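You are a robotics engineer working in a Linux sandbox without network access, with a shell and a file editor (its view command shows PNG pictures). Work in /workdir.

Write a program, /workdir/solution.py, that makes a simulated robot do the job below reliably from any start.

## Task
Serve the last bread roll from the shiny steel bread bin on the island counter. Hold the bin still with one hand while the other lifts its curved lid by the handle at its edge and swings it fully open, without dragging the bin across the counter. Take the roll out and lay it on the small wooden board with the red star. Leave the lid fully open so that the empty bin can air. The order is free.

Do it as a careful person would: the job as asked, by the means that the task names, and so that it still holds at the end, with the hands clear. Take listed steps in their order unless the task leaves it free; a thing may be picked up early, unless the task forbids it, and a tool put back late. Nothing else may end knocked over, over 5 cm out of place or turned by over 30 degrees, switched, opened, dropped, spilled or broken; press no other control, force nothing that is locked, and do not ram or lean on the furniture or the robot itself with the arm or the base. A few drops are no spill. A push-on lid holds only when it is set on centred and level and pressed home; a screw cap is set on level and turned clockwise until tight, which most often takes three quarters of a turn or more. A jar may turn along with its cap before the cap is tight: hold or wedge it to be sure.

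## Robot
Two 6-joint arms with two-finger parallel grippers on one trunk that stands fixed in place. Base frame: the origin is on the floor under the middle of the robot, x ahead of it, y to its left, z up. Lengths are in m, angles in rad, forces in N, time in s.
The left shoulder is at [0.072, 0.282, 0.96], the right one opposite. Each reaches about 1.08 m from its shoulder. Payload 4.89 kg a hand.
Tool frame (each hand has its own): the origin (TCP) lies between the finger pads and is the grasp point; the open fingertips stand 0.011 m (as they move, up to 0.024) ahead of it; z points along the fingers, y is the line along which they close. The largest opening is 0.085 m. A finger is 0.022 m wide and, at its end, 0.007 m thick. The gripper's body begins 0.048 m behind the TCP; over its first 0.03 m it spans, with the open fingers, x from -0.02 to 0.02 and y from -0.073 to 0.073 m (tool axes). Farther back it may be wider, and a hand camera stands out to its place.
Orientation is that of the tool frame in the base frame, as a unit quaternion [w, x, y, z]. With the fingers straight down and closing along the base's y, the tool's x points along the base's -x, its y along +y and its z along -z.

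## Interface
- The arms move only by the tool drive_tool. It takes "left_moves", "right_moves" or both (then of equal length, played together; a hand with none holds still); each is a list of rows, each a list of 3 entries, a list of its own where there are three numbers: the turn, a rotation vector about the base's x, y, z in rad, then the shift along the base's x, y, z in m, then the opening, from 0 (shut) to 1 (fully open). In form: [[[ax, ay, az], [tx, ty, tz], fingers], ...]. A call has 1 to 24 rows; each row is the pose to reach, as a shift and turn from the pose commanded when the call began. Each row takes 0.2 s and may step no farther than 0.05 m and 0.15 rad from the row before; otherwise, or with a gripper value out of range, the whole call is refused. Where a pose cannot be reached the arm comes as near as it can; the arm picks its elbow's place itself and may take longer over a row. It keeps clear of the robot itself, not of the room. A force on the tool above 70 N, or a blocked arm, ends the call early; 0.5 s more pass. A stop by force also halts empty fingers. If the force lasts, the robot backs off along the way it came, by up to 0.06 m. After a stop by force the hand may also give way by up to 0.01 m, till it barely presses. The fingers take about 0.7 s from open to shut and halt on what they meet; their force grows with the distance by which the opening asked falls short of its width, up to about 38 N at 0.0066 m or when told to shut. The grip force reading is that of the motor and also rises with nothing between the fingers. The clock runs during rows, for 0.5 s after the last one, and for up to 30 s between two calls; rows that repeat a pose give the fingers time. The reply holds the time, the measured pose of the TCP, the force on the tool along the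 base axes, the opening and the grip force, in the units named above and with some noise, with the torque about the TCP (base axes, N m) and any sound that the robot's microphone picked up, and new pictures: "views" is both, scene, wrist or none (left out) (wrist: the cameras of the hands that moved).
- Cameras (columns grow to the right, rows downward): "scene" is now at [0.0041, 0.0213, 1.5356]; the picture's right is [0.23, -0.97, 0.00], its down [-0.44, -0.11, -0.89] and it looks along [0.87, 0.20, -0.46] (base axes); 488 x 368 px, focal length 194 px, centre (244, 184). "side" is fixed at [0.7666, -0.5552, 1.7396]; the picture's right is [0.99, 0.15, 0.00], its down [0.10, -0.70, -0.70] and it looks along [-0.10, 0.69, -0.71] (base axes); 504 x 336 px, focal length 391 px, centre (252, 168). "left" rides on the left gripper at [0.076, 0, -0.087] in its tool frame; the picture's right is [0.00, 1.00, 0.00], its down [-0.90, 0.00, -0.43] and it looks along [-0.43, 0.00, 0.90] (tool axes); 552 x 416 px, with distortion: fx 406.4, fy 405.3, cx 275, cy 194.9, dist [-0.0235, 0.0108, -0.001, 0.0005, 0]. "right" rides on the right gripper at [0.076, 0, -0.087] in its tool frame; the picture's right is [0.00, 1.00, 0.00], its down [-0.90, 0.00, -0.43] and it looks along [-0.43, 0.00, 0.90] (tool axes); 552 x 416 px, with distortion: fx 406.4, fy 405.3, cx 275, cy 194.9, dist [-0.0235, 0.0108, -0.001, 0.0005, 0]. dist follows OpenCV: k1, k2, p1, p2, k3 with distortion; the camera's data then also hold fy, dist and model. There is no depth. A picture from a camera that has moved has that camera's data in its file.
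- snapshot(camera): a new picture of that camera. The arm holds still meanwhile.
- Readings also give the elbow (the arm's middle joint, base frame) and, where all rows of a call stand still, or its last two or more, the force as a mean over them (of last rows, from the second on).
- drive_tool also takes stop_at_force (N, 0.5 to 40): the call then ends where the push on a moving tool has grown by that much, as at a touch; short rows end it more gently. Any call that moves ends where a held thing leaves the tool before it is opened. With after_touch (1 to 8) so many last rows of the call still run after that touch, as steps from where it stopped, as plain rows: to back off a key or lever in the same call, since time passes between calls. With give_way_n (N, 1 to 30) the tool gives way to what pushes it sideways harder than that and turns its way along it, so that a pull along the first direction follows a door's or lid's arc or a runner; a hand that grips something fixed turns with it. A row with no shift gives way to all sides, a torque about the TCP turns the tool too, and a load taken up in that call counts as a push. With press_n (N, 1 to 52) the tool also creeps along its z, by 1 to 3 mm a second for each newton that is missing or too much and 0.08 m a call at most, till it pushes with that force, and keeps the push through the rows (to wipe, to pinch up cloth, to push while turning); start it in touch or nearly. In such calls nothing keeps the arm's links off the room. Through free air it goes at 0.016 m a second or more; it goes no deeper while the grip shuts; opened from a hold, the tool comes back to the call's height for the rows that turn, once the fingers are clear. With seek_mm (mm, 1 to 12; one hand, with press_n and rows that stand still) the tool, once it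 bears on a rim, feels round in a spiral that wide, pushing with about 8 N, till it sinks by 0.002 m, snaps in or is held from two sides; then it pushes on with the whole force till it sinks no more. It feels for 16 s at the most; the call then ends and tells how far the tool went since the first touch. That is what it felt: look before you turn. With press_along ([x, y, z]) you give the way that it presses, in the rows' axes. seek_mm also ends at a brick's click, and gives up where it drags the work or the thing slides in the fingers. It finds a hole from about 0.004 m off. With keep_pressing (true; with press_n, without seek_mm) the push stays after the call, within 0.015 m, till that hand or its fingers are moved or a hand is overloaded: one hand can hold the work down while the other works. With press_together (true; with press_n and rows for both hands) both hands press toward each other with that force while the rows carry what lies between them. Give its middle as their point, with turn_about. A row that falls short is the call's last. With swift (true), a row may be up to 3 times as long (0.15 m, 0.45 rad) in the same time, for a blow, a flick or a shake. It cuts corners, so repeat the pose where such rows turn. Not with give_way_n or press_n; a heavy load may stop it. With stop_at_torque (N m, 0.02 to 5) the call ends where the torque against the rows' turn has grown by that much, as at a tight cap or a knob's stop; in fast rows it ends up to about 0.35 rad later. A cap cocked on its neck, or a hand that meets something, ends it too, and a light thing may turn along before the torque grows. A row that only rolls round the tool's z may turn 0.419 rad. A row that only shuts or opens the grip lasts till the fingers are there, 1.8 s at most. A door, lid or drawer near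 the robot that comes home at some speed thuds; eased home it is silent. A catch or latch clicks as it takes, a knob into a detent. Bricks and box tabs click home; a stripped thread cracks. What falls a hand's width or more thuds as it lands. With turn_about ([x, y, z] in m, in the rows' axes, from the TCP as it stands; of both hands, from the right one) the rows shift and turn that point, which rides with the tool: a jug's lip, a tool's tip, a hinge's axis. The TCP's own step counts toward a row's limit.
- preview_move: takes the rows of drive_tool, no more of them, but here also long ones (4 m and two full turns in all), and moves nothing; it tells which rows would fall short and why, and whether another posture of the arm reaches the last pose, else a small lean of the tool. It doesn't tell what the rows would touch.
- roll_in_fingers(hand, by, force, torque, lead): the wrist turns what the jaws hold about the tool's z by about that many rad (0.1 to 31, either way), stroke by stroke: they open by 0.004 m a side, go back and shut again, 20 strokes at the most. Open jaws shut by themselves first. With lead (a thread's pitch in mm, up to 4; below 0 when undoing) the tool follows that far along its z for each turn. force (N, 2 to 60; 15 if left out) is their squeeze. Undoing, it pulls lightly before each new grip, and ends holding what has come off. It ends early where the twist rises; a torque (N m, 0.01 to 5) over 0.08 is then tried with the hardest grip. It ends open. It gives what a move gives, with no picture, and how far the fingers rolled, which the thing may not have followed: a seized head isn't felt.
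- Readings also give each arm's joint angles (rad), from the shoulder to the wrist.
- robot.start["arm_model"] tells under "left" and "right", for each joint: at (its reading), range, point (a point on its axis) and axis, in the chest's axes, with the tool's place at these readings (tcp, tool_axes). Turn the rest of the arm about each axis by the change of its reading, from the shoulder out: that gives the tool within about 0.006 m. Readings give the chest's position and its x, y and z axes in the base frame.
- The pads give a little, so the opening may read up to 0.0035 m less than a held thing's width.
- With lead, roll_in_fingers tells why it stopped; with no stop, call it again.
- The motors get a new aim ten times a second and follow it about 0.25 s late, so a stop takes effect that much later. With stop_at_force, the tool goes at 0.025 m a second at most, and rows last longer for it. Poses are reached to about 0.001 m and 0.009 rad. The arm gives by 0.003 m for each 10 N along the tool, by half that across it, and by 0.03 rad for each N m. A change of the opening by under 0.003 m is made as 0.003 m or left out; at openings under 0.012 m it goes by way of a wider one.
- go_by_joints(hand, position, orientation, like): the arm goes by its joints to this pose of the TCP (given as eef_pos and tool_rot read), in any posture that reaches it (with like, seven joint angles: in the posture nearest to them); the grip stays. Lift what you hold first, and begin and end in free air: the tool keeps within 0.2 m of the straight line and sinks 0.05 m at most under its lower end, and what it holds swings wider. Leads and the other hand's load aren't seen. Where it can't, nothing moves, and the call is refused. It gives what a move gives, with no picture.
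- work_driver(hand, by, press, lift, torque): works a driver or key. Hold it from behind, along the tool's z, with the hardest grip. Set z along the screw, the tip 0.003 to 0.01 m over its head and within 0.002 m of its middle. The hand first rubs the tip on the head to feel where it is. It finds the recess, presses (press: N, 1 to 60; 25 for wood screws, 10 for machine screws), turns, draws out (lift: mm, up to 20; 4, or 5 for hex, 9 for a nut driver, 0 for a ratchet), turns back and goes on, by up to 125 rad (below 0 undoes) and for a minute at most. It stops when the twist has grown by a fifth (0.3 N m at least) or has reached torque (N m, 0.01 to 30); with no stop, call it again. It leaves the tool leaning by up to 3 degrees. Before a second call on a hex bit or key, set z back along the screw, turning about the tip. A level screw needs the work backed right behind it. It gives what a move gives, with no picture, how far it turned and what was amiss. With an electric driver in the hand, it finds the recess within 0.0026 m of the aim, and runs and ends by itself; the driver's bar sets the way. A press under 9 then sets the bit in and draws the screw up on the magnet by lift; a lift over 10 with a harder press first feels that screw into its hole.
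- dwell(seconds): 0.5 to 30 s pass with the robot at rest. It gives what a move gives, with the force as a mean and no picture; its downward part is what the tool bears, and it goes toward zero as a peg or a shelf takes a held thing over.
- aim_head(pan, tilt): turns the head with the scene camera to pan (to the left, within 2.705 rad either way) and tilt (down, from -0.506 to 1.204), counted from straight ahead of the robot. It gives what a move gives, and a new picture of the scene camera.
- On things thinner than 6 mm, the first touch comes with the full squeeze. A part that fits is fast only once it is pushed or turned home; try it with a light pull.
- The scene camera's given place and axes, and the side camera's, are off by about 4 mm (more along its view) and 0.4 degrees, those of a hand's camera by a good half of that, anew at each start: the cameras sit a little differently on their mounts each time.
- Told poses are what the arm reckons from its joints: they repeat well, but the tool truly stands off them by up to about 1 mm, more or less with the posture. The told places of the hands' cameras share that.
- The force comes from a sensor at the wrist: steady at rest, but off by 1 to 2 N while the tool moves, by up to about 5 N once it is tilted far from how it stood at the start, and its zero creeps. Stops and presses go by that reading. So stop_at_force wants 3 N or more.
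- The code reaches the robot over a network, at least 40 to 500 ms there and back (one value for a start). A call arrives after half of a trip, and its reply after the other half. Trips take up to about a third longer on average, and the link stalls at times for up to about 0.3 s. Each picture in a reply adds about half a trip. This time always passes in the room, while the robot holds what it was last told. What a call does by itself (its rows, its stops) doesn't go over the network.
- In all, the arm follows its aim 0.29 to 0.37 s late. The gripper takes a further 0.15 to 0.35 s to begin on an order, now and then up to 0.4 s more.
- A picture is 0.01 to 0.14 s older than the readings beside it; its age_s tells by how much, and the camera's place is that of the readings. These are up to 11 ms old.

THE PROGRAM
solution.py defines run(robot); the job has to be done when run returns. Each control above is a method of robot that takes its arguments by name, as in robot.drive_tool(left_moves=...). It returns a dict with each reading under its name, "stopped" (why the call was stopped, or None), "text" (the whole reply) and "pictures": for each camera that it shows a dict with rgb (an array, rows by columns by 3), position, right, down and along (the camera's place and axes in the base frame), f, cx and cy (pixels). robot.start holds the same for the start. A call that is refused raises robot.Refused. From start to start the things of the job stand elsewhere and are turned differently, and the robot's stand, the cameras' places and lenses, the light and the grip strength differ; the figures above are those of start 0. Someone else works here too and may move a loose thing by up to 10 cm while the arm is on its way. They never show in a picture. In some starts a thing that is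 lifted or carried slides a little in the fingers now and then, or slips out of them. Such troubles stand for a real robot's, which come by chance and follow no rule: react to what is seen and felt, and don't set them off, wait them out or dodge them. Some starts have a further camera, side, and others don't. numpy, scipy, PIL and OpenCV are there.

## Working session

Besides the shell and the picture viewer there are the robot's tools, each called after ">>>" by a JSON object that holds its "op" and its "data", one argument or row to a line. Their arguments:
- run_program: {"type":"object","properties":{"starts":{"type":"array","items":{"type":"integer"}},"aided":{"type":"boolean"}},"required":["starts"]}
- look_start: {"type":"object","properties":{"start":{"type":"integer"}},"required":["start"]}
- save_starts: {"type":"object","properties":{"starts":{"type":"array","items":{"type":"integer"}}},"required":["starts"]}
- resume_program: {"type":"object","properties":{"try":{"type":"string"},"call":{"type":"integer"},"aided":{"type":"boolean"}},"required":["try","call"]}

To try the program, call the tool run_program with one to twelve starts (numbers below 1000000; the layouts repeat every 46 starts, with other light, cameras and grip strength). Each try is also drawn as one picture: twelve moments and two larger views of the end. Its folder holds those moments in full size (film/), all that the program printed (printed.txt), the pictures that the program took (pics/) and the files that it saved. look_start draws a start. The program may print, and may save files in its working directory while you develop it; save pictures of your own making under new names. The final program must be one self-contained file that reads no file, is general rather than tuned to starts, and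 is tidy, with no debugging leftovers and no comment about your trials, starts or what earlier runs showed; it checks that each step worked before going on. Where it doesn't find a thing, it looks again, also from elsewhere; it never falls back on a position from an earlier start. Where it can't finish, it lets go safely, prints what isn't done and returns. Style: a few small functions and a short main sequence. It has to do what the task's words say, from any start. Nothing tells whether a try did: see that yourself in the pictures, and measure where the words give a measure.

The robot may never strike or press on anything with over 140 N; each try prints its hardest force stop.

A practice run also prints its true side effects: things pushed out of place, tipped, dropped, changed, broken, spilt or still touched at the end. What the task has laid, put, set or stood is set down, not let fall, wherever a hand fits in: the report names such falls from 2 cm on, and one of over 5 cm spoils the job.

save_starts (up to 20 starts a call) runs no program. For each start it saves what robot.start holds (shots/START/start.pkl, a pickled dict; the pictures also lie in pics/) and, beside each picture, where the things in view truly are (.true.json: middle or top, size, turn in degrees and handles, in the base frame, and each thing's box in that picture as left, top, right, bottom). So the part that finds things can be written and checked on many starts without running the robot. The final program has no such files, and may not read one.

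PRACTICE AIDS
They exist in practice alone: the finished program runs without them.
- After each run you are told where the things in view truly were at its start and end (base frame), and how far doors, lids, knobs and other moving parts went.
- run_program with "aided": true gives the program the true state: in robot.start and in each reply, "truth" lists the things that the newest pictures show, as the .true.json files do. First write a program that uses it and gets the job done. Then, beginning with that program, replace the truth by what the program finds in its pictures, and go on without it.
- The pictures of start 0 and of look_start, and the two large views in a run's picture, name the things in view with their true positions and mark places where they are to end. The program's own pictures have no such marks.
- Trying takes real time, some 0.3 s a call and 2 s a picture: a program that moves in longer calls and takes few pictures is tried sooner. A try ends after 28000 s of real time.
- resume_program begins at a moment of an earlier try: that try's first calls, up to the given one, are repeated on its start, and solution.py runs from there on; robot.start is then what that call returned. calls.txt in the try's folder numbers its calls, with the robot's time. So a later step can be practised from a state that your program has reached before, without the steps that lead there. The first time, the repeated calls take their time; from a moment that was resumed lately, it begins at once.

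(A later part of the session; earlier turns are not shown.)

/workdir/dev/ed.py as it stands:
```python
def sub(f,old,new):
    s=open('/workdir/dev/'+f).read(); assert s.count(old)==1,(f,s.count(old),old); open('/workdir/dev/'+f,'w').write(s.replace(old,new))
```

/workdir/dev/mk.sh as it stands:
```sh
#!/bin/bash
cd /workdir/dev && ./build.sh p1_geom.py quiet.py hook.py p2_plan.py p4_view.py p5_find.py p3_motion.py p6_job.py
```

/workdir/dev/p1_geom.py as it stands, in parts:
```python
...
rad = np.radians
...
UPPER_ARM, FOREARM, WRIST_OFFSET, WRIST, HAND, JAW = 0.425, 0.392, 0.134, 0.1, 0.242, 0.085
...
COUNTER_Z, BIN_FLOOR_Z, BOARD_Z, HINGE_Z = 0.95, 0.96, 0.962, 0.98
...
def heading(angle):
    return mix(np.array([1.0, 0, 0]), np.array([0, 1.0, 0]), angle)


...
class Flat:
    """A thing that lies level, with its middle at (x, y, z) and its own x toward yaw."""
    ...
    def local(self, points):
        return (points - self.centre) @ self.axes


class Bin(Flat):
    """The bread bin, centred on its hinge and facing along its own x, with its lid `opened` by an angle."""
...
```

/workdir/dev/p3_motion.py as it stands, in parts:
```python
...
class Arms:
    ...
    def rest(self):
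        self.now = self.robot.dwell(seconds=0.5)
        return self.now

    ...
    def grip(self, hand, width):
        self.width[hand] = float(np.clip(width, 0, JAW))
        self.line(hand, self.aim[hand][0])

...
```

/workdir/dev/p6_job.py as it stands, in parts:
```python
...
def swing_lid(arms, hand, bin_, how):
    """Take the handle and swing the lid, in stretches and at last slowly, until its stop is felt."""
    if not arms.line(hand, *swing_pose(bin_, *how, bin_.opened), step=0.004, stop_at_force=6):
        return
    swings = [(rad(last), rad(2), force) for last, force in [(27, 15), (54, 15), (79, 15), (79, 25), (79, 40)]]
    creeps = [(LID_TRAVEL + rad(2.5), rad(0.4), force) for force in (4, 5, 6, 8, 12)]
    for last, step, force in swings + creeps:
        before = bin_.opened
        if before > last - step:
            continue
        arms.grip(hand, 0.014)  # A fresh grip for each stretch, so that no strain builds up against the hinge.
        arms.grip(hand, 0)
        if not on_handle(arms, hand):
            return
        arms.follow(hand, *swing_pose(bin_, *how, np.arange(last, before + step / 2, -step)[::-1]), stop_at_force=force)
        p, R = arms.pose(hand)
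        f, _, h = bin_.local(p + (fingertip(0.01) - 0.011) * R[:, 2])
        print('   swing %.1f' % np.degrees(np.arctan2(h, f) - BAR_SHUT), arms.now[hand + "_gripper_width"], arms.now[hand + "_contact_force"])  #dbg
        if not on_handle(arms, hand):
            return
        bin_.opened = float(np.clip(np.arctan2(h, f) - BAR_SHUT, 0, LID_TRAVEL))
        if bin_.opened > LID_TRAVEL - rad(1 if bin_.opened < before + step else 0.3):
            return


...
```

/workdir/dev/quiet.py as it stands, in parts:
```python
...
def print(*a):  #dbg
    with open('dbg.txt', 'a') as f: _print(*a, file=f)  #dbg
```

```bash
cd /workdir/dev; cat p5_find.py; cat build.sh hook.py quiet.py ed.py; ls /workdir/runs | tail -15
```

```text
from p4_view import *  #dev


@lru_cache
def bin_edges(opened):
    """The bin's edges in its own frame: points, tangents, the side each is seen from, and the handle's thickness."""
    bin_, parts = Bin(0, 0, 0), []

    def add(ends, count, face, radius=0.0):
        points, tangents = strokes(ends, count)
        parts.append((points, tangents, np.tile(np.broadcast_to(face, (len(ends), 3)), (count, 1)), np.full(len(points), radius)))

    lid, back = opened + rad(np.arange(0.2, 100, 16)), rad(np.arange(106.4, 170, 15.2))
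    angles = np.r_[lid, back[back > lid[-1]]]
    add(bin_.at(angles[:, None], np.where(angles > lid[-1], 0.1175, LID_R)[:, None], [-0.15, 0.15]), 5, mix(bin_.front, UP, angles))
    arc, bar = rad(np.arange(0, 180, 15)), BAR_SHUT + opened
    radial, outward = mix(bin_.front, UP, arc + rad(7.5)), mix(bin_.front, UP, bar) + 0.5 * UP
    for s in (1, -1):
        add([[(0.124 * s, -0.15, BIN_FLOOR_Z), (0.124 * s, 0.15, BIN_FLOOR_Z)]], 5, s * bin_.front)
        add([[(-0.12, 0.1605 * s, 0.961), (0.12, 0.1605 * s, 0.961)]], 8, s * bin_.axis)
        for along, face in ((0.151, radial), (0.1605, radial), (0.1605, s * bin_.axis)):
            add(bin_.at(arc[:, None] + rad([0, 15]), WALL_R + 0.001, s * along), 1, face)
        add([bin_.at(bar, BAR_R, [-0.033, 0.033])], 5, outward, 0.0045 * s)
        add(bin_.at(bar, [0.128, 0.14], [[-0.038], [0.038]]), 2, outward, 0.0045 * s)
    return [np.concatenate(part) for part in zip(*parts)]


def bin_score(views, opened, poses, spread, per_point=False):
    """How well the views show the bin in these poses: in all, or on average over its edges in sight."""
    points, tangents, faces, radius = bin_edges(opened)
    points, tangents, faces = place(points, poses), place(tangents, poses, 0), place(faces, poses, 0)
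    total, count = 0, 5
    for view in views:
        sight = unit(view.eye - points)
        outline, facing = points + radius[:, None] * unit(np.cross(sight, tangents)), dot(faces, sight) > 0.1
        total = total + dot(view.agreement(outline, tangents, spread), facing)
        if per_point:
            count = count + dot(view.sample(view.free, outline), facing)
    return total / count if per_point else total


def fit_bin(views, bin_, spreads, turn):
    """The bin refitted near where it was, and how well each view shows it there (about 1 if well)."""
    pose = climb(partial(bin_score, views, bin_.opened), bin_.pose, spreads, [1, 1, turn])[0]
    quality = [bin_score([view], bin_.opened, pose[None], spreads[-1], True)[0] for view in views]
    if turn: print('   fit_bin', np.round(pose, 4), np.round(quality, 2), 'opened %.1f' % np.degrees(bin_.opened))  #dbg
    return Bin(*pose, bin_.opened), quality


def refit_bin(views, bin_):
    """The bin and its lid's angle as views from close by show them; None if they are not about where they were."""
    angles = np.unique(np.clip(bin_.opened + rad(np.arange(-3, 3.1, 0.5)), 0, LID_TRAVEL))
    fits = [fit_bin(views, Bin(*bin_.pose, angle), (0.002, 0.001), 0) for angle in angles]
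    bin_, quality = max(fits, key=lambda fit: sum(fit[1]) + 0.15 * (fit[0].opened == bin_.opened))
    print('   refit', np.round(bin_.pose, 4), np.round(quality, 2), 'opened %.1f' % np.degrees(bin_.opened))  #dbg
    return bin_ if min(quality) > 0.42 else None


def find_bin(views, known):
    """The bin and how far its lid is open: where it was known to be, else wherever it shows best."""
    expected = known.opened if known else 0.0
    for bin_ in (known, None) if known else (None,):
        if not bin_:
            pose = search(partial(bin_score, views, expected), np.arange(0.65, 1.05, 0.015),
                          np.arange(-0.3, 0.55, 0.015), rad(np.arange(0, 180, 6)), (0.007, 0.005, 0.002), [1, 1, 6])[0]
            bin_ = Bin(*pose)
        opened = lid_angle(views[:2], bin_)
        if abs(opened - expected) < rad(4.5):
            opened = expected  # Being shut, or the hand on the handle, tells the angle more finely than the cameras.
        bin_, quality = fit_bin(views[:2], Bin(*bin_.pose, opened), (0.003, 0.002), 6)
        if max(quality) > 0.65:
            return bin_


def lid_angle(views, bin_):
    """How far the lid is open: its edges have to fit, and the dark inside has to show up to its rim."""
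    angles = rad(np.arange(0, 86))
    heights = np.array([bin_score(views, angle, bin_.pose[None], 0.0015)[0] for angle in angles])
    h0 = heights.copy()  #dbg
    points = bin_.at(angles[:, None], LID_R, np.linspace(-0.11, 0.11, 9))
    for view in views:
        facing = dot(unit(view.eye - points), mix(bin_.front, UP, angles)[:, None]) > 0.25
        dark = view.free * (0.5 - ramp(view.tone[..., 1], np.log(60), np.log(100)))
        heights += 3 * np.cumsum((view.sample(dark, points) * facing).mean(-1))
    far = np.abs(np.arange(86) - heights.argmax()) > 5  #dbg
    print('   lid', np.argmax(heights), 'margin %.0f' % (heights.max() - heights[far].max()), 'edges alone', np.argmax(h0))  #dbg
    return angles[heights.argmax()]


def board_score(views, poses, spread):
    """For each view up to 1 for wood that fills the board's outline and ends there, and up to 0.5 for the star."""
    u, v = grid(np.linspace(-1, 1, 7), np.linspace(-1, 1, 5))
    rim = np.maximum(np.abs(u), np.abs(v)) == 1
    at = lambda xy: place(np.c_[xy, np.full(len(xy), BOARD_Z)], poses)
    inside, outside, star = at(np.c_[u, v] * (BOARD_HALF - 0.007)), at((np.c_[u, v] * (BOARD_HALF + 0.01))[rim]), at([[STAR_AT, 0]])
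    total = 0
    for view in views:
        wood = view.free * ramp(view.warmth, 0.5, 0.7) * ramp(view.redness, 0.1, 0.2)
        filled = view.sample(wood, inside, spread).mean(-1) - 1.5 * view.sample(wood, outside, spread).mean(-1)
        red = view.sample(view.free * ramp(view.redness, 0.5, 0.7), star, spread + 0.002)[:, 0]
        total = total + np.maximum(filled, -0.2) + 0.5 * red
    return total


def find_board(views):
    pose, height = search(partial(board_score, views), np.arange(0.55, 1.1, 0.02), np.arange(-0.5, 0.6, 0.02),
                          rad(np.arange(0, 180, 15)), (0.01, 0.006, 0.003), [1, 1, 12])
    print('   board', np.round(pose, 4), '%.2f' % height, [round(float(board_score([v], pose[None], 0.003)[0]), 2) for v in views])  #dbg
    return Flat(*pose, BOARD_Z) if height > 0.9 else None


def find_bowl(views, bin_):
    """The fruit bowl, which the arms have to keep clear of, by its rim."""
    around = rad(np.arange(0, 360, 6))
    rim, tangents = BOWL_R * heading(around) + BOWL_Z * UP, heading(around + np.pi / 2)

    def score(poses, spread):
        shown = sum(view.agreement(rim + poses[:, None] * [1, 1, 0], tangents, spread).mean(-1) for view in views)
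        return shown * (bin_.distance(poses * [1, 1, 0] + BOWL_Z * UP) > BOWL_R / 2)
    pose, height = search(score, np.arange(0.6, 1.05, 0.01), np.arange(-0.7, 0.7, 0.01), [0], (0.006, 0.004), [1, 1, 0])
    print('   bowl', np.round(pose, 4), '%.2f' % height)  #dbg
    return Flat(*pose, BOWL_Z) if height > 0.5 else None


def bare_spots(views, counter):
    """A few places of plain counter with room around them, those first that both hands reach best."""
    spots = np.stack(grid(np.arange(0.55, 1.0, 0.02), np.arange(-0.3, 0.45, 0.02), [COUNTER_Z]), -1)
    disc = np.vstack([radius * heading(rad(np.arange(0, 360, 30))) for radius in (0.025, 0.05)])
    bare = np.zeros(len(spots), bool)
    for view in views:
        tones = view.sample(view.tone, spots[:, None] + disc, 0.002)
        seen = view.sample(view.free, spots[:, None] + disc).min(-1) > 0.5
        beside = view.sample(view.tone, counter.board.centre + 2.3 * disc[12:], 0.002)
        difference = np.median(tones, 1) - np.median(beside, 0)
        bare |= seen & (np.ptp(tones, axis=1).max(-1) < 0.35) & (np.ptp(difference, axis=1) < 0.12) & (np.abs(difference[:, 1]) < 0.5)
    spots = spots[bare & (counter.distance(spots + 0.09 * UP) > 0.07) & ~counter.on_board(spots, -0.05)]
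    spots = spots[np.argsort(np.maximum(*(norm(spots - shoulder(hand)) for hand in SIDE)))]
    apart = []
    for spot in spots:
        if all(norm(spot - other) > 0.05 for other in apart):
            apart.append(spot)
    return np.reshape(apart[:8], (-1, 3))


def roll_score(views, counter, poses, spread):
    """How well the views show the outline of a roll in these poses, filled with the colour of crust."""
    centre = poses * [1, 1, 0]
    centre[:, 2] = counter.height(centre) + ROLL_RISE
    axes, around = np.swapaxes(frame(UP, heading(poses[:, 2])), 1, 2), rad(np.arange(0, 360, 12))
    total = 0
    for view in views:
        sight = (axes @ (view.eye - centre)[..., None])[..., 0] / ROLL_HALF
        across, near = frame(sight, [1.0, 0.01, 0.02])[:, None], 1 / dot(sight, sight)[:, None, None]
        ring, tangents = (mix(across[..., 0], across[..., 1], around + turn) * ROLL_HALF @ axes for turn in (0, np.pi / 2))
        middle = centre[:, None] + near * (view.eye - centre)[:, None]
        crust = view.free * ramp(view.warmth, 0.25, 0.4) * ramp(view.redness, 0.05, 0.12)
        filled = view.sample(crust, middle + 0.6 * ring[:, ::3], spread).mean(-1)
        total = total + filled * np.minimum(view.agreement(middle + np.sqrt(1 - near) * ring, unit(tangents), spread), 1).mean(-1)
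    return total


def find_roll(views, counter, near=None, least=0.6):
    """The roll, anywhere on the counter or within a few centimetres of `near`."""
    xs, ys = (np.arange(0.5, 1.15, 0.012), np.arange(-0.5, 0.65, 0.012)) if near is None else near[:2, None] + np.arange(-0.04, 0.041, 0.008)
    pose, height = search(partial(roll_score, views, counter), xs, ys, rad(np.arange(0, 180, 30)), (0.005, 0.003, 0.0012), [1, 1, 40])
    print('   roll', np.round(pose, 4), '%.2f' % height, [round(float(roll_score([v], counter, pose[None], 0.0012)[0]), 2) for v in views])  #dbg
    return Flat(*pose, counter.height(pose * [1, 1, 0]) + ROLL_RISE) if height > least else None
#!/bin/bash
# usage: build.sh part... ; FINAL=1 strips the debugging lines
cd /workdir/dev
if [ -n "$FINAL" ]; then cat "$@" | grep -v -E "#dev$|#dbg$" > ../solution.py; else cat "$@" | grep -v -E "#dev$" > ../solution.py; fi
python3 -m py_compile ../solution.py && wc -l ../solution.py
import pickle  #dbg
def hook(arms):  #dbg
    log, look = [], arms.look  #dbg
    snap = arms.robot.snapshot  #dbg
    class Proxy:  #dbg
        def __init__(self, r): self.r = r  #dbg
        def __getattr__(self, n): return getattr(self.r, n)  #dbg
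        def snapshot(self, camera):  #dbg
            import sys  #dbg
            r = snap(camera=camera); f = sys._getframe(1)  #dbg
            while f.f_code.co_name in ('look', '<listcomp>'): f = f.f_back  #dbg
            log.append(dict(tag=f.f_code.co_name, cam=camera, pic=r['pictures'][camera], truth=r.get('truth'), now={k: v for k, v in arms.now.items() if k not in ('pictures', 'truth')}, width=dict(arms.width), mount=arms.mount))  #dbg
            with open('log.pkl', 'ab') as out: pickle.dump(log[-1], out)  #dbg
            print('   pic', len(log) - 1, log[-1]['tag'], camera, 't %.0f' % arms.now['t'])  #dbg
            return r  #dbg
    arms.robot = Proxy(arms.robot)  #dbg
_print = print  #dbg
def print(*a):  #dbg
    with open('dbg.txt', 'a') as f: _print(*a, file=f)  #dbg
def sub(f,old,new):
    s=open('/workdir/dev/'+f).read(); assert s.count(old)==1,(f,s.count(old),old); open('/workdir/dev/'+f,'w').write(s.replace(old,new))
016_start493
016_start525
016_start68
017_start138029
017_start162
017_start23025
017_start304
017_start352
017_start399
017_start460006
017_start4601
017_start46013
017_start920014
017_start92010
017_start9217
```

```bash
cd /workdir/runs; ls 017_start352; grep -v -E "route|travel|pic " 017_start352/dbg.txt | cut -c1-200; echo; grep -v -E "route|travel|pic " 017_start304/dbg.txt | cut -c1-200 | head -40; for d in 01[0367]_start*; do echo -n "$d:$(grep -c ' side t' $d/dbg.txt) "; done
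```

```text
calls.txt
dbg.txt
film
film.png
log.pkl
pics
printed.txt
solution.py
   mount [ 0.0012 -0.0033  0.001 ] 1.84
   mount [ 0.0027 -0.002  -0.001 ] 1.88
SURVEY
   lid 0 margin 79 edges alone 0
   fit_bin [0.851  0.2147 3.6499] [1.   0.98] opened 0.0
   board [ 0.794  -0.147   3.1056] 4.21 [1.11, 1.33, 0.58, 1.19]
   bowl [ 0.8713 -0.4     0.    ] 1.61
OPEN 0.24925043250367554 right [ 1.    1.57  0.    0.31 -0.84 -1.  ] [-0.35  0.26  0.   -1.  ]
   refit [0.8527 0.2133 3.6499] [1.08 0.72] opened 0.0
   STOP right stopped in row 14 (right hand): the force on the tool changed by as much as was asked; the commanded
   touch right push 0.0 [ 0.0003 -0.0002  0.0037]
   STOP right stopped in row 4 (right hand): the force on the tool changed by as much as was asked; the commanded 
   touch right push 0.4 [ 0.0002 -0.0003  0.0036]
   hold [-0.001  -0.0012 -0.0031] [-0.4 -0.7 27.5]
   swing 26.8 0.0079 [3.2, 2.0, -2.9]
   swing 53.7 0.0079 [-2.1, 1.6, 0.4]
   swing 78.6 0.0079 [-1.1, 1.4, 4.1]
   STOP left stopped in row 4 (left hand): the force on the tool changed by as much as was asked; the commanded p
   swing 79.3 0.0079 [1.2, 2.0, 3.1]
   STOP left stopped in row 6 (left hand): the force on the tool changed by as much as was asked; the commanded p
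   swing 80.8 0.0079 [0.3, 3.1, 2.5]
   swing 84.2 0.0079 [-2.1, -3.0, 2.2]
SURVEY
   lid 84 margin 58 edges alone 84
   fit_bin [0.8557 0.218  3.6639] [0.81 0.97] opened 82.0
   board [ 0.794  -0.147   3.1056] 4.25 [1.14, 1.33, 0.58, 1.19]
LOCATE
   roll [0.799 0.267 2.21 ] 1.98 [0.98, 1.0]
   look right 0.11
   roll [0.7988 0.2668 5.204 ] 0.99 [0.99]
   carry left [0.72 0.01 0.  ] z [ 0.17  0.55 -0.82] x [-0.24 -0.78 -0.57]
   carry right [0.77 0.   0.02] z [ 0.24  0.79 -0.56] x [0.16 0.54 0.83]
CARRY left 0.72
   roll [0.7996 0.2686 1.7548] 0.80 [0.8]
   shift [0.0016 0.0002 0.0011]
   holds 0.0528 [1.5, 1.2, 1.0]
LAY [ 0.793 -0.143  0.99 ] 0.00
   holds 0.0528 [0.8, 1.4, 0.9]
   board [ 0.795  -0.148   3.1078] 3.66 [0.81, 1.12, 0.68, 1.05]
   STOP left stopped in row 24 (left hand): the force on the tool changed by as much as was asked; the commanded 
   touch left push 1.6 [-0.0005  0.0013  0.0238]
   set down True [-0.0005  0.0013 -0.0012]
SURVEY
   lid 82 margin 68 edges alone 82
   fit_bin [0.8557 0.218  3.6599] [0.81 0.96] opened 82.0
   board [ 0.795  -0.147   3.1056] 4.18 [1.07, 1.33, 0.59, 1.19]
LOCATE
   roll [ 0.7928 -0.149   5.492 ] 1.71 [0.93, 0.77]
   look right 0.02
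   roll [ 0.7914 -0.1524  2.2624] 0.96 [0.96]
SURVEY
   lid 82 margin 67 edges alone 82
   fit_bin [0.8547 0.218  3.6659] [0.82 1.  ] opened 82.0
   board [ 0.794  -0.147   3.1056] 4.19 [1.09, 1.34, 0.59, 1.17]
Done: the roll lies on the board and the lid is fully open.

   mount [ 0.0002  0.0003 -0.0002] 1.89
   mount [ 0.     -0.0017  0.0017] 2.01
SURVEY
   lid 0 margin 61 edges alone 0
   fit_bin [0.8313 0.2303 4.0054] [0.9  0.95] opened 0.0
   board [ 0.945  -0.1     5.9974] 1.56 [0.07, 0.71, 0.04, 0.74]
   bowl [ 0.8413 -0.384   0.    ] 2.09
OPEN 0.4045418595649183 right [ 1.    1.31  0.    0.31 -0.84 -1.  ] [-0.35  0.26  0.    1.  ]
   refit [0.83   0.228  4.0054] [1.17 0.69] opened 0.0
   STOP right stopped in row 15 (right hand): the force on the tool changed by as much as was asked; the commanded
   touch right push -0.4 [ 0.0006 -0.001   0.004 ]
   STOP right stopped in row 4 (right hand): the force on the tool changed by as much as was asked; the commanded 
   touch right push -0.3 [ 0.0005 -0.0009  0.0041]
   hold [-0.0011 -0.0022 -0.0035] [ 7.8  0.3 33.5]
   swing 27.1 0.0079 [1.0, -3.5, -1.6]
   swing 53.8 0.0079 [-0.5, -2.7, 1.5]
   swing 78.8 0.0079 [1.4, -2.4, 2.9]
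   STOP left stopped in row 9 (left hand): the force on the tool changed by as much as was asked; the commanded p
   swing 81.9 0.0079 [2.4, -0.8, 1.5]
SURVEY
   lid 82 margin 43 edges alone 2
   fit_bin [0.83   0.23   4.0014] [0.76 0.91] opened 81.9
   board [ 0.945  -0.1     5.9974] 1.61 [0.08, 0.7, 0.06, 0.77]
LOCATE
   roll [0.7618 0.2574 5.748 ] 1.69 [0.8, 0.89]
   look right 0.11
   roll [0.7614 0.259  2.3584] 0.89 [0.89]
   carry left [0.72 0.01 0.12] z [-0.    0.57 -0.82] x [ 0.   -0.82 -0.57]
   carry right [0.79 0.   0.02] z [ 0.07  0.83 -0.56] x [0.05 0.56 0.83]
CARRY right 0.81
   roll [0.7624 0.258  2.3904] 0.68 [0.68]
   shift [0.0005 0.0011 0.0008]
   holds 0.0536 [0.9, 0.6, 1.2]
LAY [ 0.94  -0.096  0.987] 0.02
   holds 0.0536 [1.5, 1.0, 1.0]
   board [ 0.946 -0.1   -0.288] 0.91 [-0.0, 0.26, 0.0, 0.65]
   STOP right stopped in row 6 (right hand): the force on the tool changed by as much as was asked; the commanded 
   touch right push 2.1 [0.0004 0.0001 0.0201]
   set down True [ 0.0004  0.0001 -0.0048]
SURVEY
010_start0:5 010_start10:2 010_start2:5 010_start25:7 010_start29:7 010_start3:6 010_start4:5 010_start5:5 010_start6:5 010_start7:5 010_start8:5 010_start9:5 013_start10:5 013_start11:5 013_start12:5 013_start13:5 013_start14:5 013_start15:5 013_start16:5 013_start18:5 013_start19:6 013_start20:5 013_start21:5 013_start3:5 016_start115:5 016_start15:5 016_start162:5 016_start210:5 016_start257:5 016_start304:5 016_start352:5 016_start399:5 016_start446:5 016_start493:5 016_start525:5 016_start68:5 017_start138029:7 017_start162:7 017_start23025:7 017_start304:5 017_start352:5 017_start399:5 017_start460006:5 017_start4601:5 017_start46013:5 017_start920014:6 017_start92010:7 017_start9217:7 
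```

```bash
cd /workdir/runs; cat 017_start352/calls.txt | cut -c1-170 | sed -n 1,80p; grep -h "   hold " 01[0367]_start*/dbg.txt | head -70
```

```text
1 2.2 s drive_tool
2 4.6 s drive_tool
3 4.7 s snapshot
4 4.8 s snapshot
5 4.9 s snapshot
6 5.0 s snapshot
7 19.3 s drive_tool
8 20.7 s drive_tool
9 26.0 s drive_tool
10 26.0 s snapshot
11 26.1 s snapshot
12 29.2 s drive_tool
13 30.3 s dwell
14 33.7 s drive_tool
15 34.7 s dwell
16 35.8 s dwell
17 37.1 s drive_tool
18 38.2 s dwell
19 39.3 s dwell
20 41.5 s drive_tool
21 42.7 s dwell
22 43.8 s dwell
23 49.9 s drive_tool
24 51.1 s drive_tool
25 52.4 s drive_tool
26 56.0 s drive_tool
27 57.2 s drive_tool
28 58.5 s drive_tool
29 62.2 s drive_tool
30 63.4 s drive_tool
31 64.7 s drive_tool
32 68.2 s drive_tool
33 69.9 s drive_tool
34 71.1 s drive_tool
35 72.5 s drive_tool
36 73.8 s drive_tool
37 75.0 s drive_tool
38 76.8 s drive_tool
39 78.5 s drive_tool
40 79.9 s drive_tool
41 82.4 s drive_tool
42 83.7 s drive_tool
43 85.0 s drive_tool
44 86.5 s drive_tool
45 89.7 s drive_tool
46 94.9 s drive_tool
47 95.0 s snapshot
48 95.0 s snapshot
49 95.2 s snapshot
50 95.2 s snapshot
51 99.8 s drive_tool
52 99.9 s snapshot
53 108.3 s drive_tool
54 113.0 s drive_tool
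55 116.3 s drive_tool
56 119.0 s drive_tool
57 119.0 s snapshot
58 121.5 s drive_tool
59 122.9 s drive_tool
60 124.4 s drive_tool
61 126.0 s drive_tool
62 127.7 s drive_tool
63 128.7 s dwell
64 129.8 s dwell
65 130.8 s dwell
66 131.9 s dwell
67 137.5 s drive_tool
68 139.3 s drive_tool
69 140.4 s dwell
70 141.4 s dwell
71 142.5 s dwell
72 143.5 s dwell
73 143.6 s snapshot
74 143.6 s snapshot
75 143.7 s snapshot
76 143.8 s snapshot
77 147.3 s drive_tool
78 148.3 s dwell
79 153.7 s drive_tool
80 154.8 s dwell
   hold [-0.     -0.0004 -0.0006] [ 2.3  0.8 22.5]
   hold [-0.      0.0002 -0.0011] [ 0.8 -1.7 22.8]
   hold [-0.0001 -0.0008 -0.0011] [ 5.8  2.  24.7]
   hold [0.0001 0.0002 0.0001] [ 2.1  1.5 20.7]
   hold [-0.0008 -0.0003  0.0008] [ 0.8  1.3 23.5]
   hold [ 0.0006 -0.0004 -0.0001] [ 5.1  2.3 23.4]
   hold [-0.0002 -0.001  -0.0011] [-3.1 -2.3 25.2]
   hold [-0.0002  0.0008 -0.0004] [-1.6 -1.6 25.6]
   hold [-0.0009  0.0001 -0.0005] [ 3.3  1.8 26. ]
   hold [-0.0003 -0.0005 -0.0005] [ 1.8  1.1 22.7]
   hold [-0.001  -0.0009 -0.0013] [ 1.8  0.4 23.6]
   hold [-0.0006 -0.0004 -0.0018] [ 1.8  0.3 23.4]
   hold [ 0.0002  0.0007 -0.0011] [-2.7 -1.7 20.7]
   hold [-0.0003 -0.0001 -0.0011] [ 5.4  2.2 26.1]
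   hold [-0.     -0.0004  0.0001] [ 0.6  1.  25.5]
   hold [-0.0001  0.0006  0.0003] [ 0.6 -1.4 27.9]
   hold [ 0.     -0.0007 -0.0004] [ 0.6  1.1 24. ]
   hold [-0.0006  0.     -0.001 ] [ 1.1  0.5 23.1]
   hold [ 0.0003 -0.0003  0.0007] [ 3.   3.2 24.7]
   hold [-0.0005 -0.0005 -0.0009] [-1.1  1.5 24.9]
   hold [-0.0006 -0.0007 -0.0011] [-1.6 -1.1 22.9]
   hold [-0.0004 -0.0008 -0.0015] [ 2.7  0.8 25.8]
   hold [-0.0001 -0.0005 -0.0007] [ 6.1  2.7 24.5]
   hold [-0.0009 -0.0002  0.    ] [ 3.9  1.9 25. ]
   hold [-0.0005 -0.0006 -0.0007] [ 4.   1.2 23.5]
   hold [-0.0002  0.0002  0.0004] [ 1.5  1.4 25.7]
   hold [-0.0003 -0.0008  0.0006] [ 1.  -1.3 24.8]
   hold [-0.0007 -0.0014 -0.0001] [-0.6  0.6 24.7]
   hold [-0.0002 -0.0008  0.0011] [ 0.9  1.6 23.1]
   hold [-0.0008 -0.0023 -0.0043] [ 2.5 -2.4 26.2]
   hold [-0.001  -0.0013 -0.0031] [ 0.8 -1.5 22.2]
   hold [-0.0005 -0.0009  0.0001] [-1.1  0.9 25.9]
   hold [-0.0004 -0.0006 -0.0011] [ 1.5  1.  23.6]
   hold [-0.0008 -0.0008  0.0002] [ 4.3  1.7 23.9]
   hold [-0.0007 -0.0008  0.0006] [-1.   1.  22.3]
   hold [-0.0004 -0.0012  0.0004] [-1.6 -0.4 24.9]
   hold [-0.0005 -0.0009 -0.0006] [ 1.  -1.1 31.7]
   hold [ 0.0007 -0.0006  0.0005] [ 1.7  0.3 31. ]
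   hold [ 0.0001 -0.001  -0.0005] [ 3.5  2.  31.1]
   hold [-0.0011 -0.0022 -0.0035] [ 7.8  0.3 33.5]
   hold [-0.001  -0.0012 -0.0031] [-0.4 -0.7 27.5]
   hold [-0.0002 -0.0008 -0.    ] [ 2.1  0.3 32.5]
   hold [-0.0013  0.0001 -0.0013] [ 5.6  2.2 32.5]
   hold [-0.0007  0.0001 -0.0008] [-3.6 -1.4 30.6]
   hold [ 0.0002 -0.0002 -0.0005] [-0.9 -1.7 34. ]
   hold [-0.     -0.0004 -0.0002] [ 1.3  2.2 31.7]
   hold [ 0.0002  0.0002 -0.0009] [ 0.1 -2.3 32.6]
   hold [-0.0002 -0.0011  0.0002] [ 1.2  1.6 31.4]
```

```bash
cd /workdir/dev; cp -r /workdir/dev /workdir/dev_bak2; python3 - <<'E'
from ed import sub
sub('p5_find.py','return bin_ if min(quality) > 0.42 else None','return bin_ if max(quality) > 0.7 and min(quality) > 0.25 else None')
sub('p6_job.py','LID_TRAVEL + rad(2.5)','LID_TRAVEL + rad(1.5)')
E
cat > inject.py <<'E'


import os  #dbg
_real = dict(run=run, move_roll=move_roll, locate_roll=locate_roll, lay_roll=lay_roll, try_opening=try_opening, on_handle=on_handle)  #dbg
FAULT = {}  #dbg
def run(robot):  #dbg
    robot.start["pictures"].pop("side", None)  #dbg
    rng = np.random.default_rng(int(abs(robot.start["pictures"]["scene"]["position"][0]) * 1e6))  #dbg
    FAULT.update(kind=KINDS[int(rng.integers(len(KINDS)))], rng=rng, n=0)  #dbg
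    print('FAULT', FAULT['kind'], os.getcwd())  #dbg
    _real['run'](robot)  #dbg
def fire(kind):  #dbg
    if FAULT['kind'] == kind:  #dbg
        FAULT['kind'] = None; print('   FIRE', kind)  #dbg
        return True  #dbg
def move_roll(arms, counter, roll, wary):  #dbg
    rng = FAULT['rng']  #dbg
    if fire('board'):  #dbg
        d = 0.09 * heading(rng.uniform(0, 6.28))  #dbg
        counter.board = Flat(*(counter.board.pose + d), BOARD_Z); print('   board belief off by', d)  #dbg
    if fire('roll'):  #dbg
        d = -np.sign(counter.bin.local(roll.centre)[1]) * rng.uniform(0.03, 0.09) * counter.bin.axis  #dbg
        roll = Flat(*(roll.pose + d), roll.centre[2]); print('   roll belief off by', d)  #dbg
    return _real['move_roll'](arms, counter, roll, wary)  #dbg
def lay_roll(arms, counter, hand, offset, R, detour):  #dbg
    if fire('slip'):  #dbg
        w = arms.width[hand]; arms.grip(hand, JAW); arms.rest(); arms.grip(hand, w)  #dbg
    return _real['lay_roll'](arms, counter, hand, offset, R, detour)  #dbg
def try_opening(arms, counter, wary):  #dbg
    if fire('bin'):  #dbg
        d = FAULT['rng'].uniform(0.02, 0.05) * heading(FAULT['rng'].uniform(0, 6.28))  #dbg
        counter.bin = Bin(*(counter.bin.pose + d)); print('   bin belief off by', d)  #dbg
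    return _real['try_opening'](arms, counter, wary)  #dbg
def on_handle(arms, hand):  #dbg
    FAULT['n'] += 1  #dbg
    if FAULT['n'] == 4 and fire('handle'):  #dbg
        return False  #dbg
    return _real['on_handle'](arms, hand)  #dbg
E
echo "KINDS = ['board', 'roll', 'slip', 'bin', 'handle']  #dbg" > kinds.py
./build.sh p1_geom.py quiet.py hook.py p2_plan.py p4_view.py p5_find.py p3_motion.py p6_job.py kinds.py inject.py
cd /workdir/runs; for d in 01[0367]_start*; do python3 - $d <<'E'
import sys,re,numpy as np
b=[[float(x) for x in re.findall(r'-?\d+\.?\d*',l.split(']')[0])] for l in open(sys.argv[1]+'/dbg.txt') if l.startswith('   board')]
b=np.array(b); d=np.ptp(b[:,:2],axis=0).max()
if d>0.008: print(sys.argv[1],d,b)
E
done
```

```text
1065 ../solution.py
017_start920014 0.013000000000000012 [[ 0.882  -0.145   3.2496]
 [ 0.882  -0.145   3.2496]
 [ 0.883  -0.144   3.2496]
 [ 0.884  -0.157   3.026 ]
 [ 0.882  -0.144   3.2496]
 [ 0.882  -0.144   3.2496]]
```

>>> {"op": "run_program", "data": {
  "starts": [46,93,140,187,235,282,329,376,442,488,536,582]
}}

```text
start 46: the program ran to its end; ended at 189 s after 92 calls; force stops 0; side effects: none; picture: runs/018_start46/film.png
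truly, at the start (base frame, m): bread bin middle [0.91, 0.2, 1.029], turned -90.0 degrees; bread bin lid middle [0.835, 0.2, 1.06], turned to -0.0 degrees (shut 0.0, open 82.0); breakfast board middle [0.894, -0.078, 0.956], turned 99.0 degrees
truly, at the end (base frame, m): bread bin middle [0.91, 0.2, 1.029], turned -90.0 degrees; bread bin lid middle [0.979, 0.2, 1.065], turned to 82.0 degrees (shut 0.0, open 82.0); bread roll middle [0.896, -0.077, 0.982]; breakfast board middle [0.894, -0.078, 0.956], turned 99.0 degrees; apple middle [0.793, -0.33, 0.988], turned 90.0 degrees
truly, parts that move: bread bin lid turns from 0 (shut) to 82 (open) degrees: -0 at the start, -0 to 82 on the way, 82 at the end; tin cupboard top drawer slides from 0 (shut) to 225 (open) mm: 0 at the start, 0 to 0 on the way, 0 at the end

start 93: the program ran to its end; ended at 237 s after 120 calls; force stops 0; side effects: roll on the floor; picture: runs/018_start93/film.png
truly, at the start (base frame, m): bread bin middle [0.858, 0.253, 1.029], turned -12.0 degrees; bread bin lid middle [0.843, 0.18, 1.06], turned to -0.0 degrees (shut 0.0, open 82.0); breakfast board middle [0.731, -0.126, 0.956], turned -80.0 degrees
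truly, at the end (base frame, m): bread bin middle [0.859, 0.254, 1.029], turned -12.0 degrees; bread bin lid middle [0.873, 0.321, 1.066], turned to 81.9 degrees (shut 0.0, open 82.0); bread roll middle [0.616, -0.154, 0.02]; breakfast board middle [0.731, -0.126, 0.956], turned -80.0 degrees
truly, parts that move: bread bin lid turns from 0 (shut) to 82 (open) degrees: -0 at the start, -0 to 82 on the way, 81.9 at the end; tin cupboard top drawer slides from 0 (shut) to 225 (open) mm: 0 at the start, 0 to 0 on the way, 0 at the end; salad cupboard top drawer slides from 0 (shut) to 225 (open) mm: 0 at the start, 0 to 0 on the way, 0 at the end

start 140: the program ran to its end; ended at 231 s after 110 calls; force stops 0; side effects: none; picture: runs/018_start140/film.png
truly, at the start (base frame, m): bread bin middle [0.895, 0.178, 1.029], turned -90.0 degrees; bread bin lid middle [0.82, 0.179, 1.06], turned to -0.0 degrees (shut 0.0, open 82.0); breakfast board middle [0.944, -0.079, 0.956], turned 80.0 degrees
truly, at the end (base frame, m): bread bin middle [0.895, 0.178, 1.029], turned -90.0 degrees; bread bin lid middle [0.964, 0.178, 1.065], turned to 82.0 degrees (shut 0.0, open 82.0); bread roll middle [0.945, -0.079, 0.982]; breakfast board middle [0.944, -0.078, 0.956], turned 80.0 degrees
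truly, parts that move: bread bin lid turns from 0 (shut) to 82 (open) degrees: -0 at the start, -0 to 82 on the way, 82 at the end; tin cupboard top drawer slides from 0 (shut) to 225 (open) mm: 0 at the start, 0 to 0 on the way, 0 at the end

start 187: the program ran to its end; ended at 275 s after 121 calls; force stops 0; side effects: none; picture: runs/018_start187/film.png
truly, at the start (base frame, m): bread bin middle [0.874, 0.211, 1.029], turned -99.0 degrees; bread bin lid middle [0.8, 0.223, 1.06], turned to -0.0 degrees (shut 0.0, open 82.0); breakfast board middle [0.836, -0.11, 0.956], turned -87.0 degrees
truly, at the end (base frame, m): bread bin middle [0.874, 0.211, 1.029], turned -99.0 degrees; bread bin lid middle [0.942, 0.2, 1.065], turned to 82.0 degrees (shut 0.0, open 82.0); bread roll middle [0.833, -0.105, 0.982]; breakfast board middle [0.836, -0.102, 0.956], turned -86.0 degrees
truly, parts that move: bread bin lid turns from 0 (shut) to 82 (open) degrees: -0 at the start, -0 to 82 on the way, 82 at the end; tin cupboard top drawer slides from 0 (shut) to 225 (open) mm: 0 at the start, 0 to 0 on the way, 0 at the end; salad cupboard top drawer slides from 0 (shut) to 225 (open) mm: 0 at the start, 0 to 0 on the way, 0 at the end

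start 235: the program ran to its end; ended at 187 s after 89 calls; force stops 0; side effects: none; picture: runs/018_start235/film.png
truly, at the start (base frame, m): bread bin middle [0.823, 0.164, 1.029], turned -29.0 degrees; bread bin lid middle [0.787, 0.099, 1.06], turned to -0.0 degrees (shut 0.0, open 82.0); breakfast board middle [0.906, -0.174, 0.956], turned -71.0 degrees
truly, at the end (base frame, m): bread bin middle [0.826, 0.139, 1.029], turned -5.0 degrees; bread bin lid middle [0.832, 0.208, 1.066], turned to 82.0 degrees (shut 0.0, open 82.0); bread roll middle [0.91, -0.176, 0.982]; breakfast board middle [0.906, -0.174, 0.956], turned -71.0 degrees
truly, parts that move: bread bin lid turns from 0 (shut) to 82 (open) degrees: -0 at the start, -0 to 82 on the way, 82 at the end; tin cupboard top drawer slides from 0 (shut) to 225 (open) mm: 0 at the start, 0 to 0 on the way, 0 at the end

start 282: the program ran to its end; ended at 209 s after 98 calls; force stops 0; side effects: none; picture: runs/018_start282/film.png
truly, at the start (base frame, m): bread bin middle [0.96, 0.15, 1.029], turned -90.0 degrees; bread bin lid middle [0.885, 0.15, 1.06], turned to -0.0 degrees (shut 0.0, open 82.0); breakfast board middle [0.849, -0.088, 0.956], turned -88.0 degrees
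truly, at the end (base frame, m): bread bin middle [0.96, 0.15, 1.029], turned -90.0 degrees; bread bin lid middle [1.029, 0.15, 1.065], turned to 82.0 degrees (shut 0.0, open 82.0); bread roll middle [0.852, -0.084, 0.982]; breakfast board middle [0.849, -0.088, 0.956], turned -88.0 degrees
truly, parts that move: bread bin lid turns from 0 (shut) to 82 (open) degrees: -0 at the start, -0 to 82 on the way, 82 at the end; tin cupboard top drawer slides from 0 (shut) to 225 (open) mm: 0 at the start, 0 to 0 on the way, 0 at the end

start 329: the program ran to its end; ended at 226 s after 99 calls; force stops 0; side effects: none; picture: runs/018_start329/film.png
truly, at the start (base frame, m): bread bin middle [0.91, 0.15, 1.029], turned -90.0 degrees; bread bin lid middle [0.835, 0.15, 1.06], turned to -0.0 degrees (shut 0.0, open 82.0); breakfast board middle [0.82, -0.133, 0.956], turned 71.0 degrees
truly, at the end (base frame, m): bread bin middle [0.91, 0.15, 1.029], turned -90.0 degrees; bread bin lid middle [0.979, 0.15, 1.065], turned to 82.0 degrees (shut 0.0, open 82.0); bread roll middle [0.826, -0.131, 0.982]; breakfast board middle [0.82, -0.133, 0.956], turned 71.0 degrees
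truly, parts that move: bread bin lid turns from 0 (shut) to 82 (open) degrees: -0 at the start, -0 to 82 on the way, 82 at the end; tin cupboard top drawer slides from 0 (shut) to 225 (open) mm: 0 at the start, 0 to 0 on the way, 0 at the end; salad cupboard top drawer slides from 0 (shut) to 225 (open) mm: 0 at the start, 0 to 0 on the way, 0 at the end

start 376: the program ran to its end; ended at 300 s after 136 calls; force stops 0; side effects: none; picture: runs/018_start376/film.png
truly, at the start (base frame, m): bread bin middle [0.908, 0.232, 1.029], turned -109.0 degrees; bread bin lid middle [0.837, 0.257, 1.06], turned to -0.0 degrees (shut 0.0, open 82.0); breakfast board middle [0.86, -0.046, 0.956], turned 80.0 degrees
truly, at the end (base frame, m): bread bin middle [0.908, 0.232, 1.029], turned -109.0 degrees; bread bin lid middle [0.973, 0.209, 1.065], turned to 82.0 degrees (shut 0.0, open 82.0); bread roll middle [0.861, -0.046, 0.984]; breakfast board middle [0.86, -0.046, 0.956], turned 80.0 degrees; apple middle [0.793, -0.33, 0.988], turned 90.0 degrees
truly, parts that move: bread bin lid turns from 0 (shut) to 82 (open) degrees: -0 at the start, -0 to 82 on the way, 82 at the end; tin cupboard top drawer slides from 0 (shut) to 225 (open) mm: 0 at the start, 0 to 0 on the way, 0 at the end

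start 442: the program ran to its end; ended at 229 s after 90 calls; force stops 0; side effects: none; picture: runs/018_start442/film.png
truly, at the start (base frame, m): bread bin middle [0.832, 0.23, 1.029], turned -41.0 degrees; bread bin lid middle [0.783, 0.173, 1.06], turned to -0.0 degrees (shut 0.0, open 82.0); breakfast board middle [0.951, -0.101, 0.956], turned -105.0 degrees
truly, at the end (base frame, m): bread bin middle [0.832, 0.23, 1.029], turned -41.0 degrees; bread bin lid middle [0.783, 0.173, 1.06], turned to -0.0 degrees (shut 0.0, open 82.0); breakfast board middle [0.951, -0.101, 0.956], turned -105.0 degrees
truly, parts that move: bread bin lid turns from 0 (shut) to 82 (open) degrees: -0 at the start, -0 to -0 on the way, -0 at the end; tin cupboard top drawer slides from 0 (shut) to 225 (open) mm: 0 at the start, 0 to 0 on the way, 0 at the end

start 488: the program ran to its end; ended at 202 s after 90 calls; force stops 0; side effects: none; picture: runs/018_start488/film.png
truly, at the start (base frame, m): bread bin middle [0.832, 0.23, 1.029], turned -41.0 degrees; bread bin lid middle [0.783, 0.173, 1.06], turned to -0.0 degrees (shut 0.0, open 82.0); breakfast board middle [0.951, -0.101, 0.956], turned -105.0 degrees
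truly, at the end (base frame, m): bread bin middle [0.832, 0.23, 1.029], turned -41.0 degrees; bread bin lid middle [0.783, 0.173, 1.06], turned to -0.0 degrees (shut 0.0, open 82.0); breakfast board middle [0.951, -0.101, 0.956], turned -105.0 degrees
truly, parts that move: bread bin lid turns from 0 (shut) to 82 (open) degrees: -0 at the start, -0 to -0 on the way, -0 at the end; tin cupboard top drawer slides from 0 (shut) to 225 (open) mm: 0 at the start, 0 to 0 on the way, 0 at the end

start 536: the program ran to its end; ended at 200 s after 97 calls; force stops 0; side effects: none; picture: runs/018_start536/film.png
truly, at the start (base frame, m): bread bin middle [0.853, 0.215, 1.029], turned -61.0 degrees; bread bin lid middle [0.788, 0.178, 1.06], turned to -0.0 degrees (shut 0.0, open 82.0); breakfast board middle [0.797, -0.15, 0.956], turned 88.0 degrees
truly, at the end (base frame, m): bread bin middle [0.856, 0.218, 1.029], turned -60.0 degrees; bread bin lid middle [0.915, 0.252, 1.065], turned to 82.0 degrees (shut 0.0, open 82.0); bread roll middle [0.799, -0.152, 0.982]; breakfast board middle [0.797, -0.15, 0.956], turned 88.0 degrees
truly, parts that move: bread bin lid turns from 0 (shut) to 82 (open) degrees: -0 at the start, -0 to 82 on the way, 82 at the end; tin cupboard top drawer slides from 0 (shut) to 225 (open) mm: 0 at the start, 0 to 0 on the way, 0 at the end; salad cupboard top drawer slides from 0 (shut) to 225 (open) mm: 0 at the start, 0 to 0 on the way, 0 at the end

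start 582: the program ran to its end; ended at 197 s after 103 calls; force stops 0; side effects: none; picture: runs/018_start582/film.png
truly, at the start (base frame, m): bread bin middle [0.853, 0.215, 1.029], turned -61.0 degrees; bread bin lid middle [0.788, 0.178, 1.06], turned to -0.0 degrees (shut 0.0, open 82.0); breakfast board middle [0.797, -0.15, 0.956], turned 88.0 degrees
truly, at the end (base frame, m): bread bin middle [0.856, 0.218, 1.029], turned -60.0 degrees; bread bin lid middle [0.914, 0.251, 1.067], turned to 80.7 degrees (shut 0.0, open 82.0); bread roll middle [0.795, -0.156, 0.982]; breakfast board middle [0.797, -0.15, 0.956], turned 88.0 degrees
truly, parts that move: bread bin lid turns from 0 (shut) to 82 (open) degrees: -0 at the start, -0 to 80.7 on the way, 80.7 at the end; tin cupboard top drawer slides from 0 (shut) to 225 (open) mm: 0 at the start, 0 to 0 on the way, 0 at the end; salad cupboard top drawer slides from 0 (shut) to 225 (open) mm: 0 at the start, 0 to 0 on the way, 0 at the end
```

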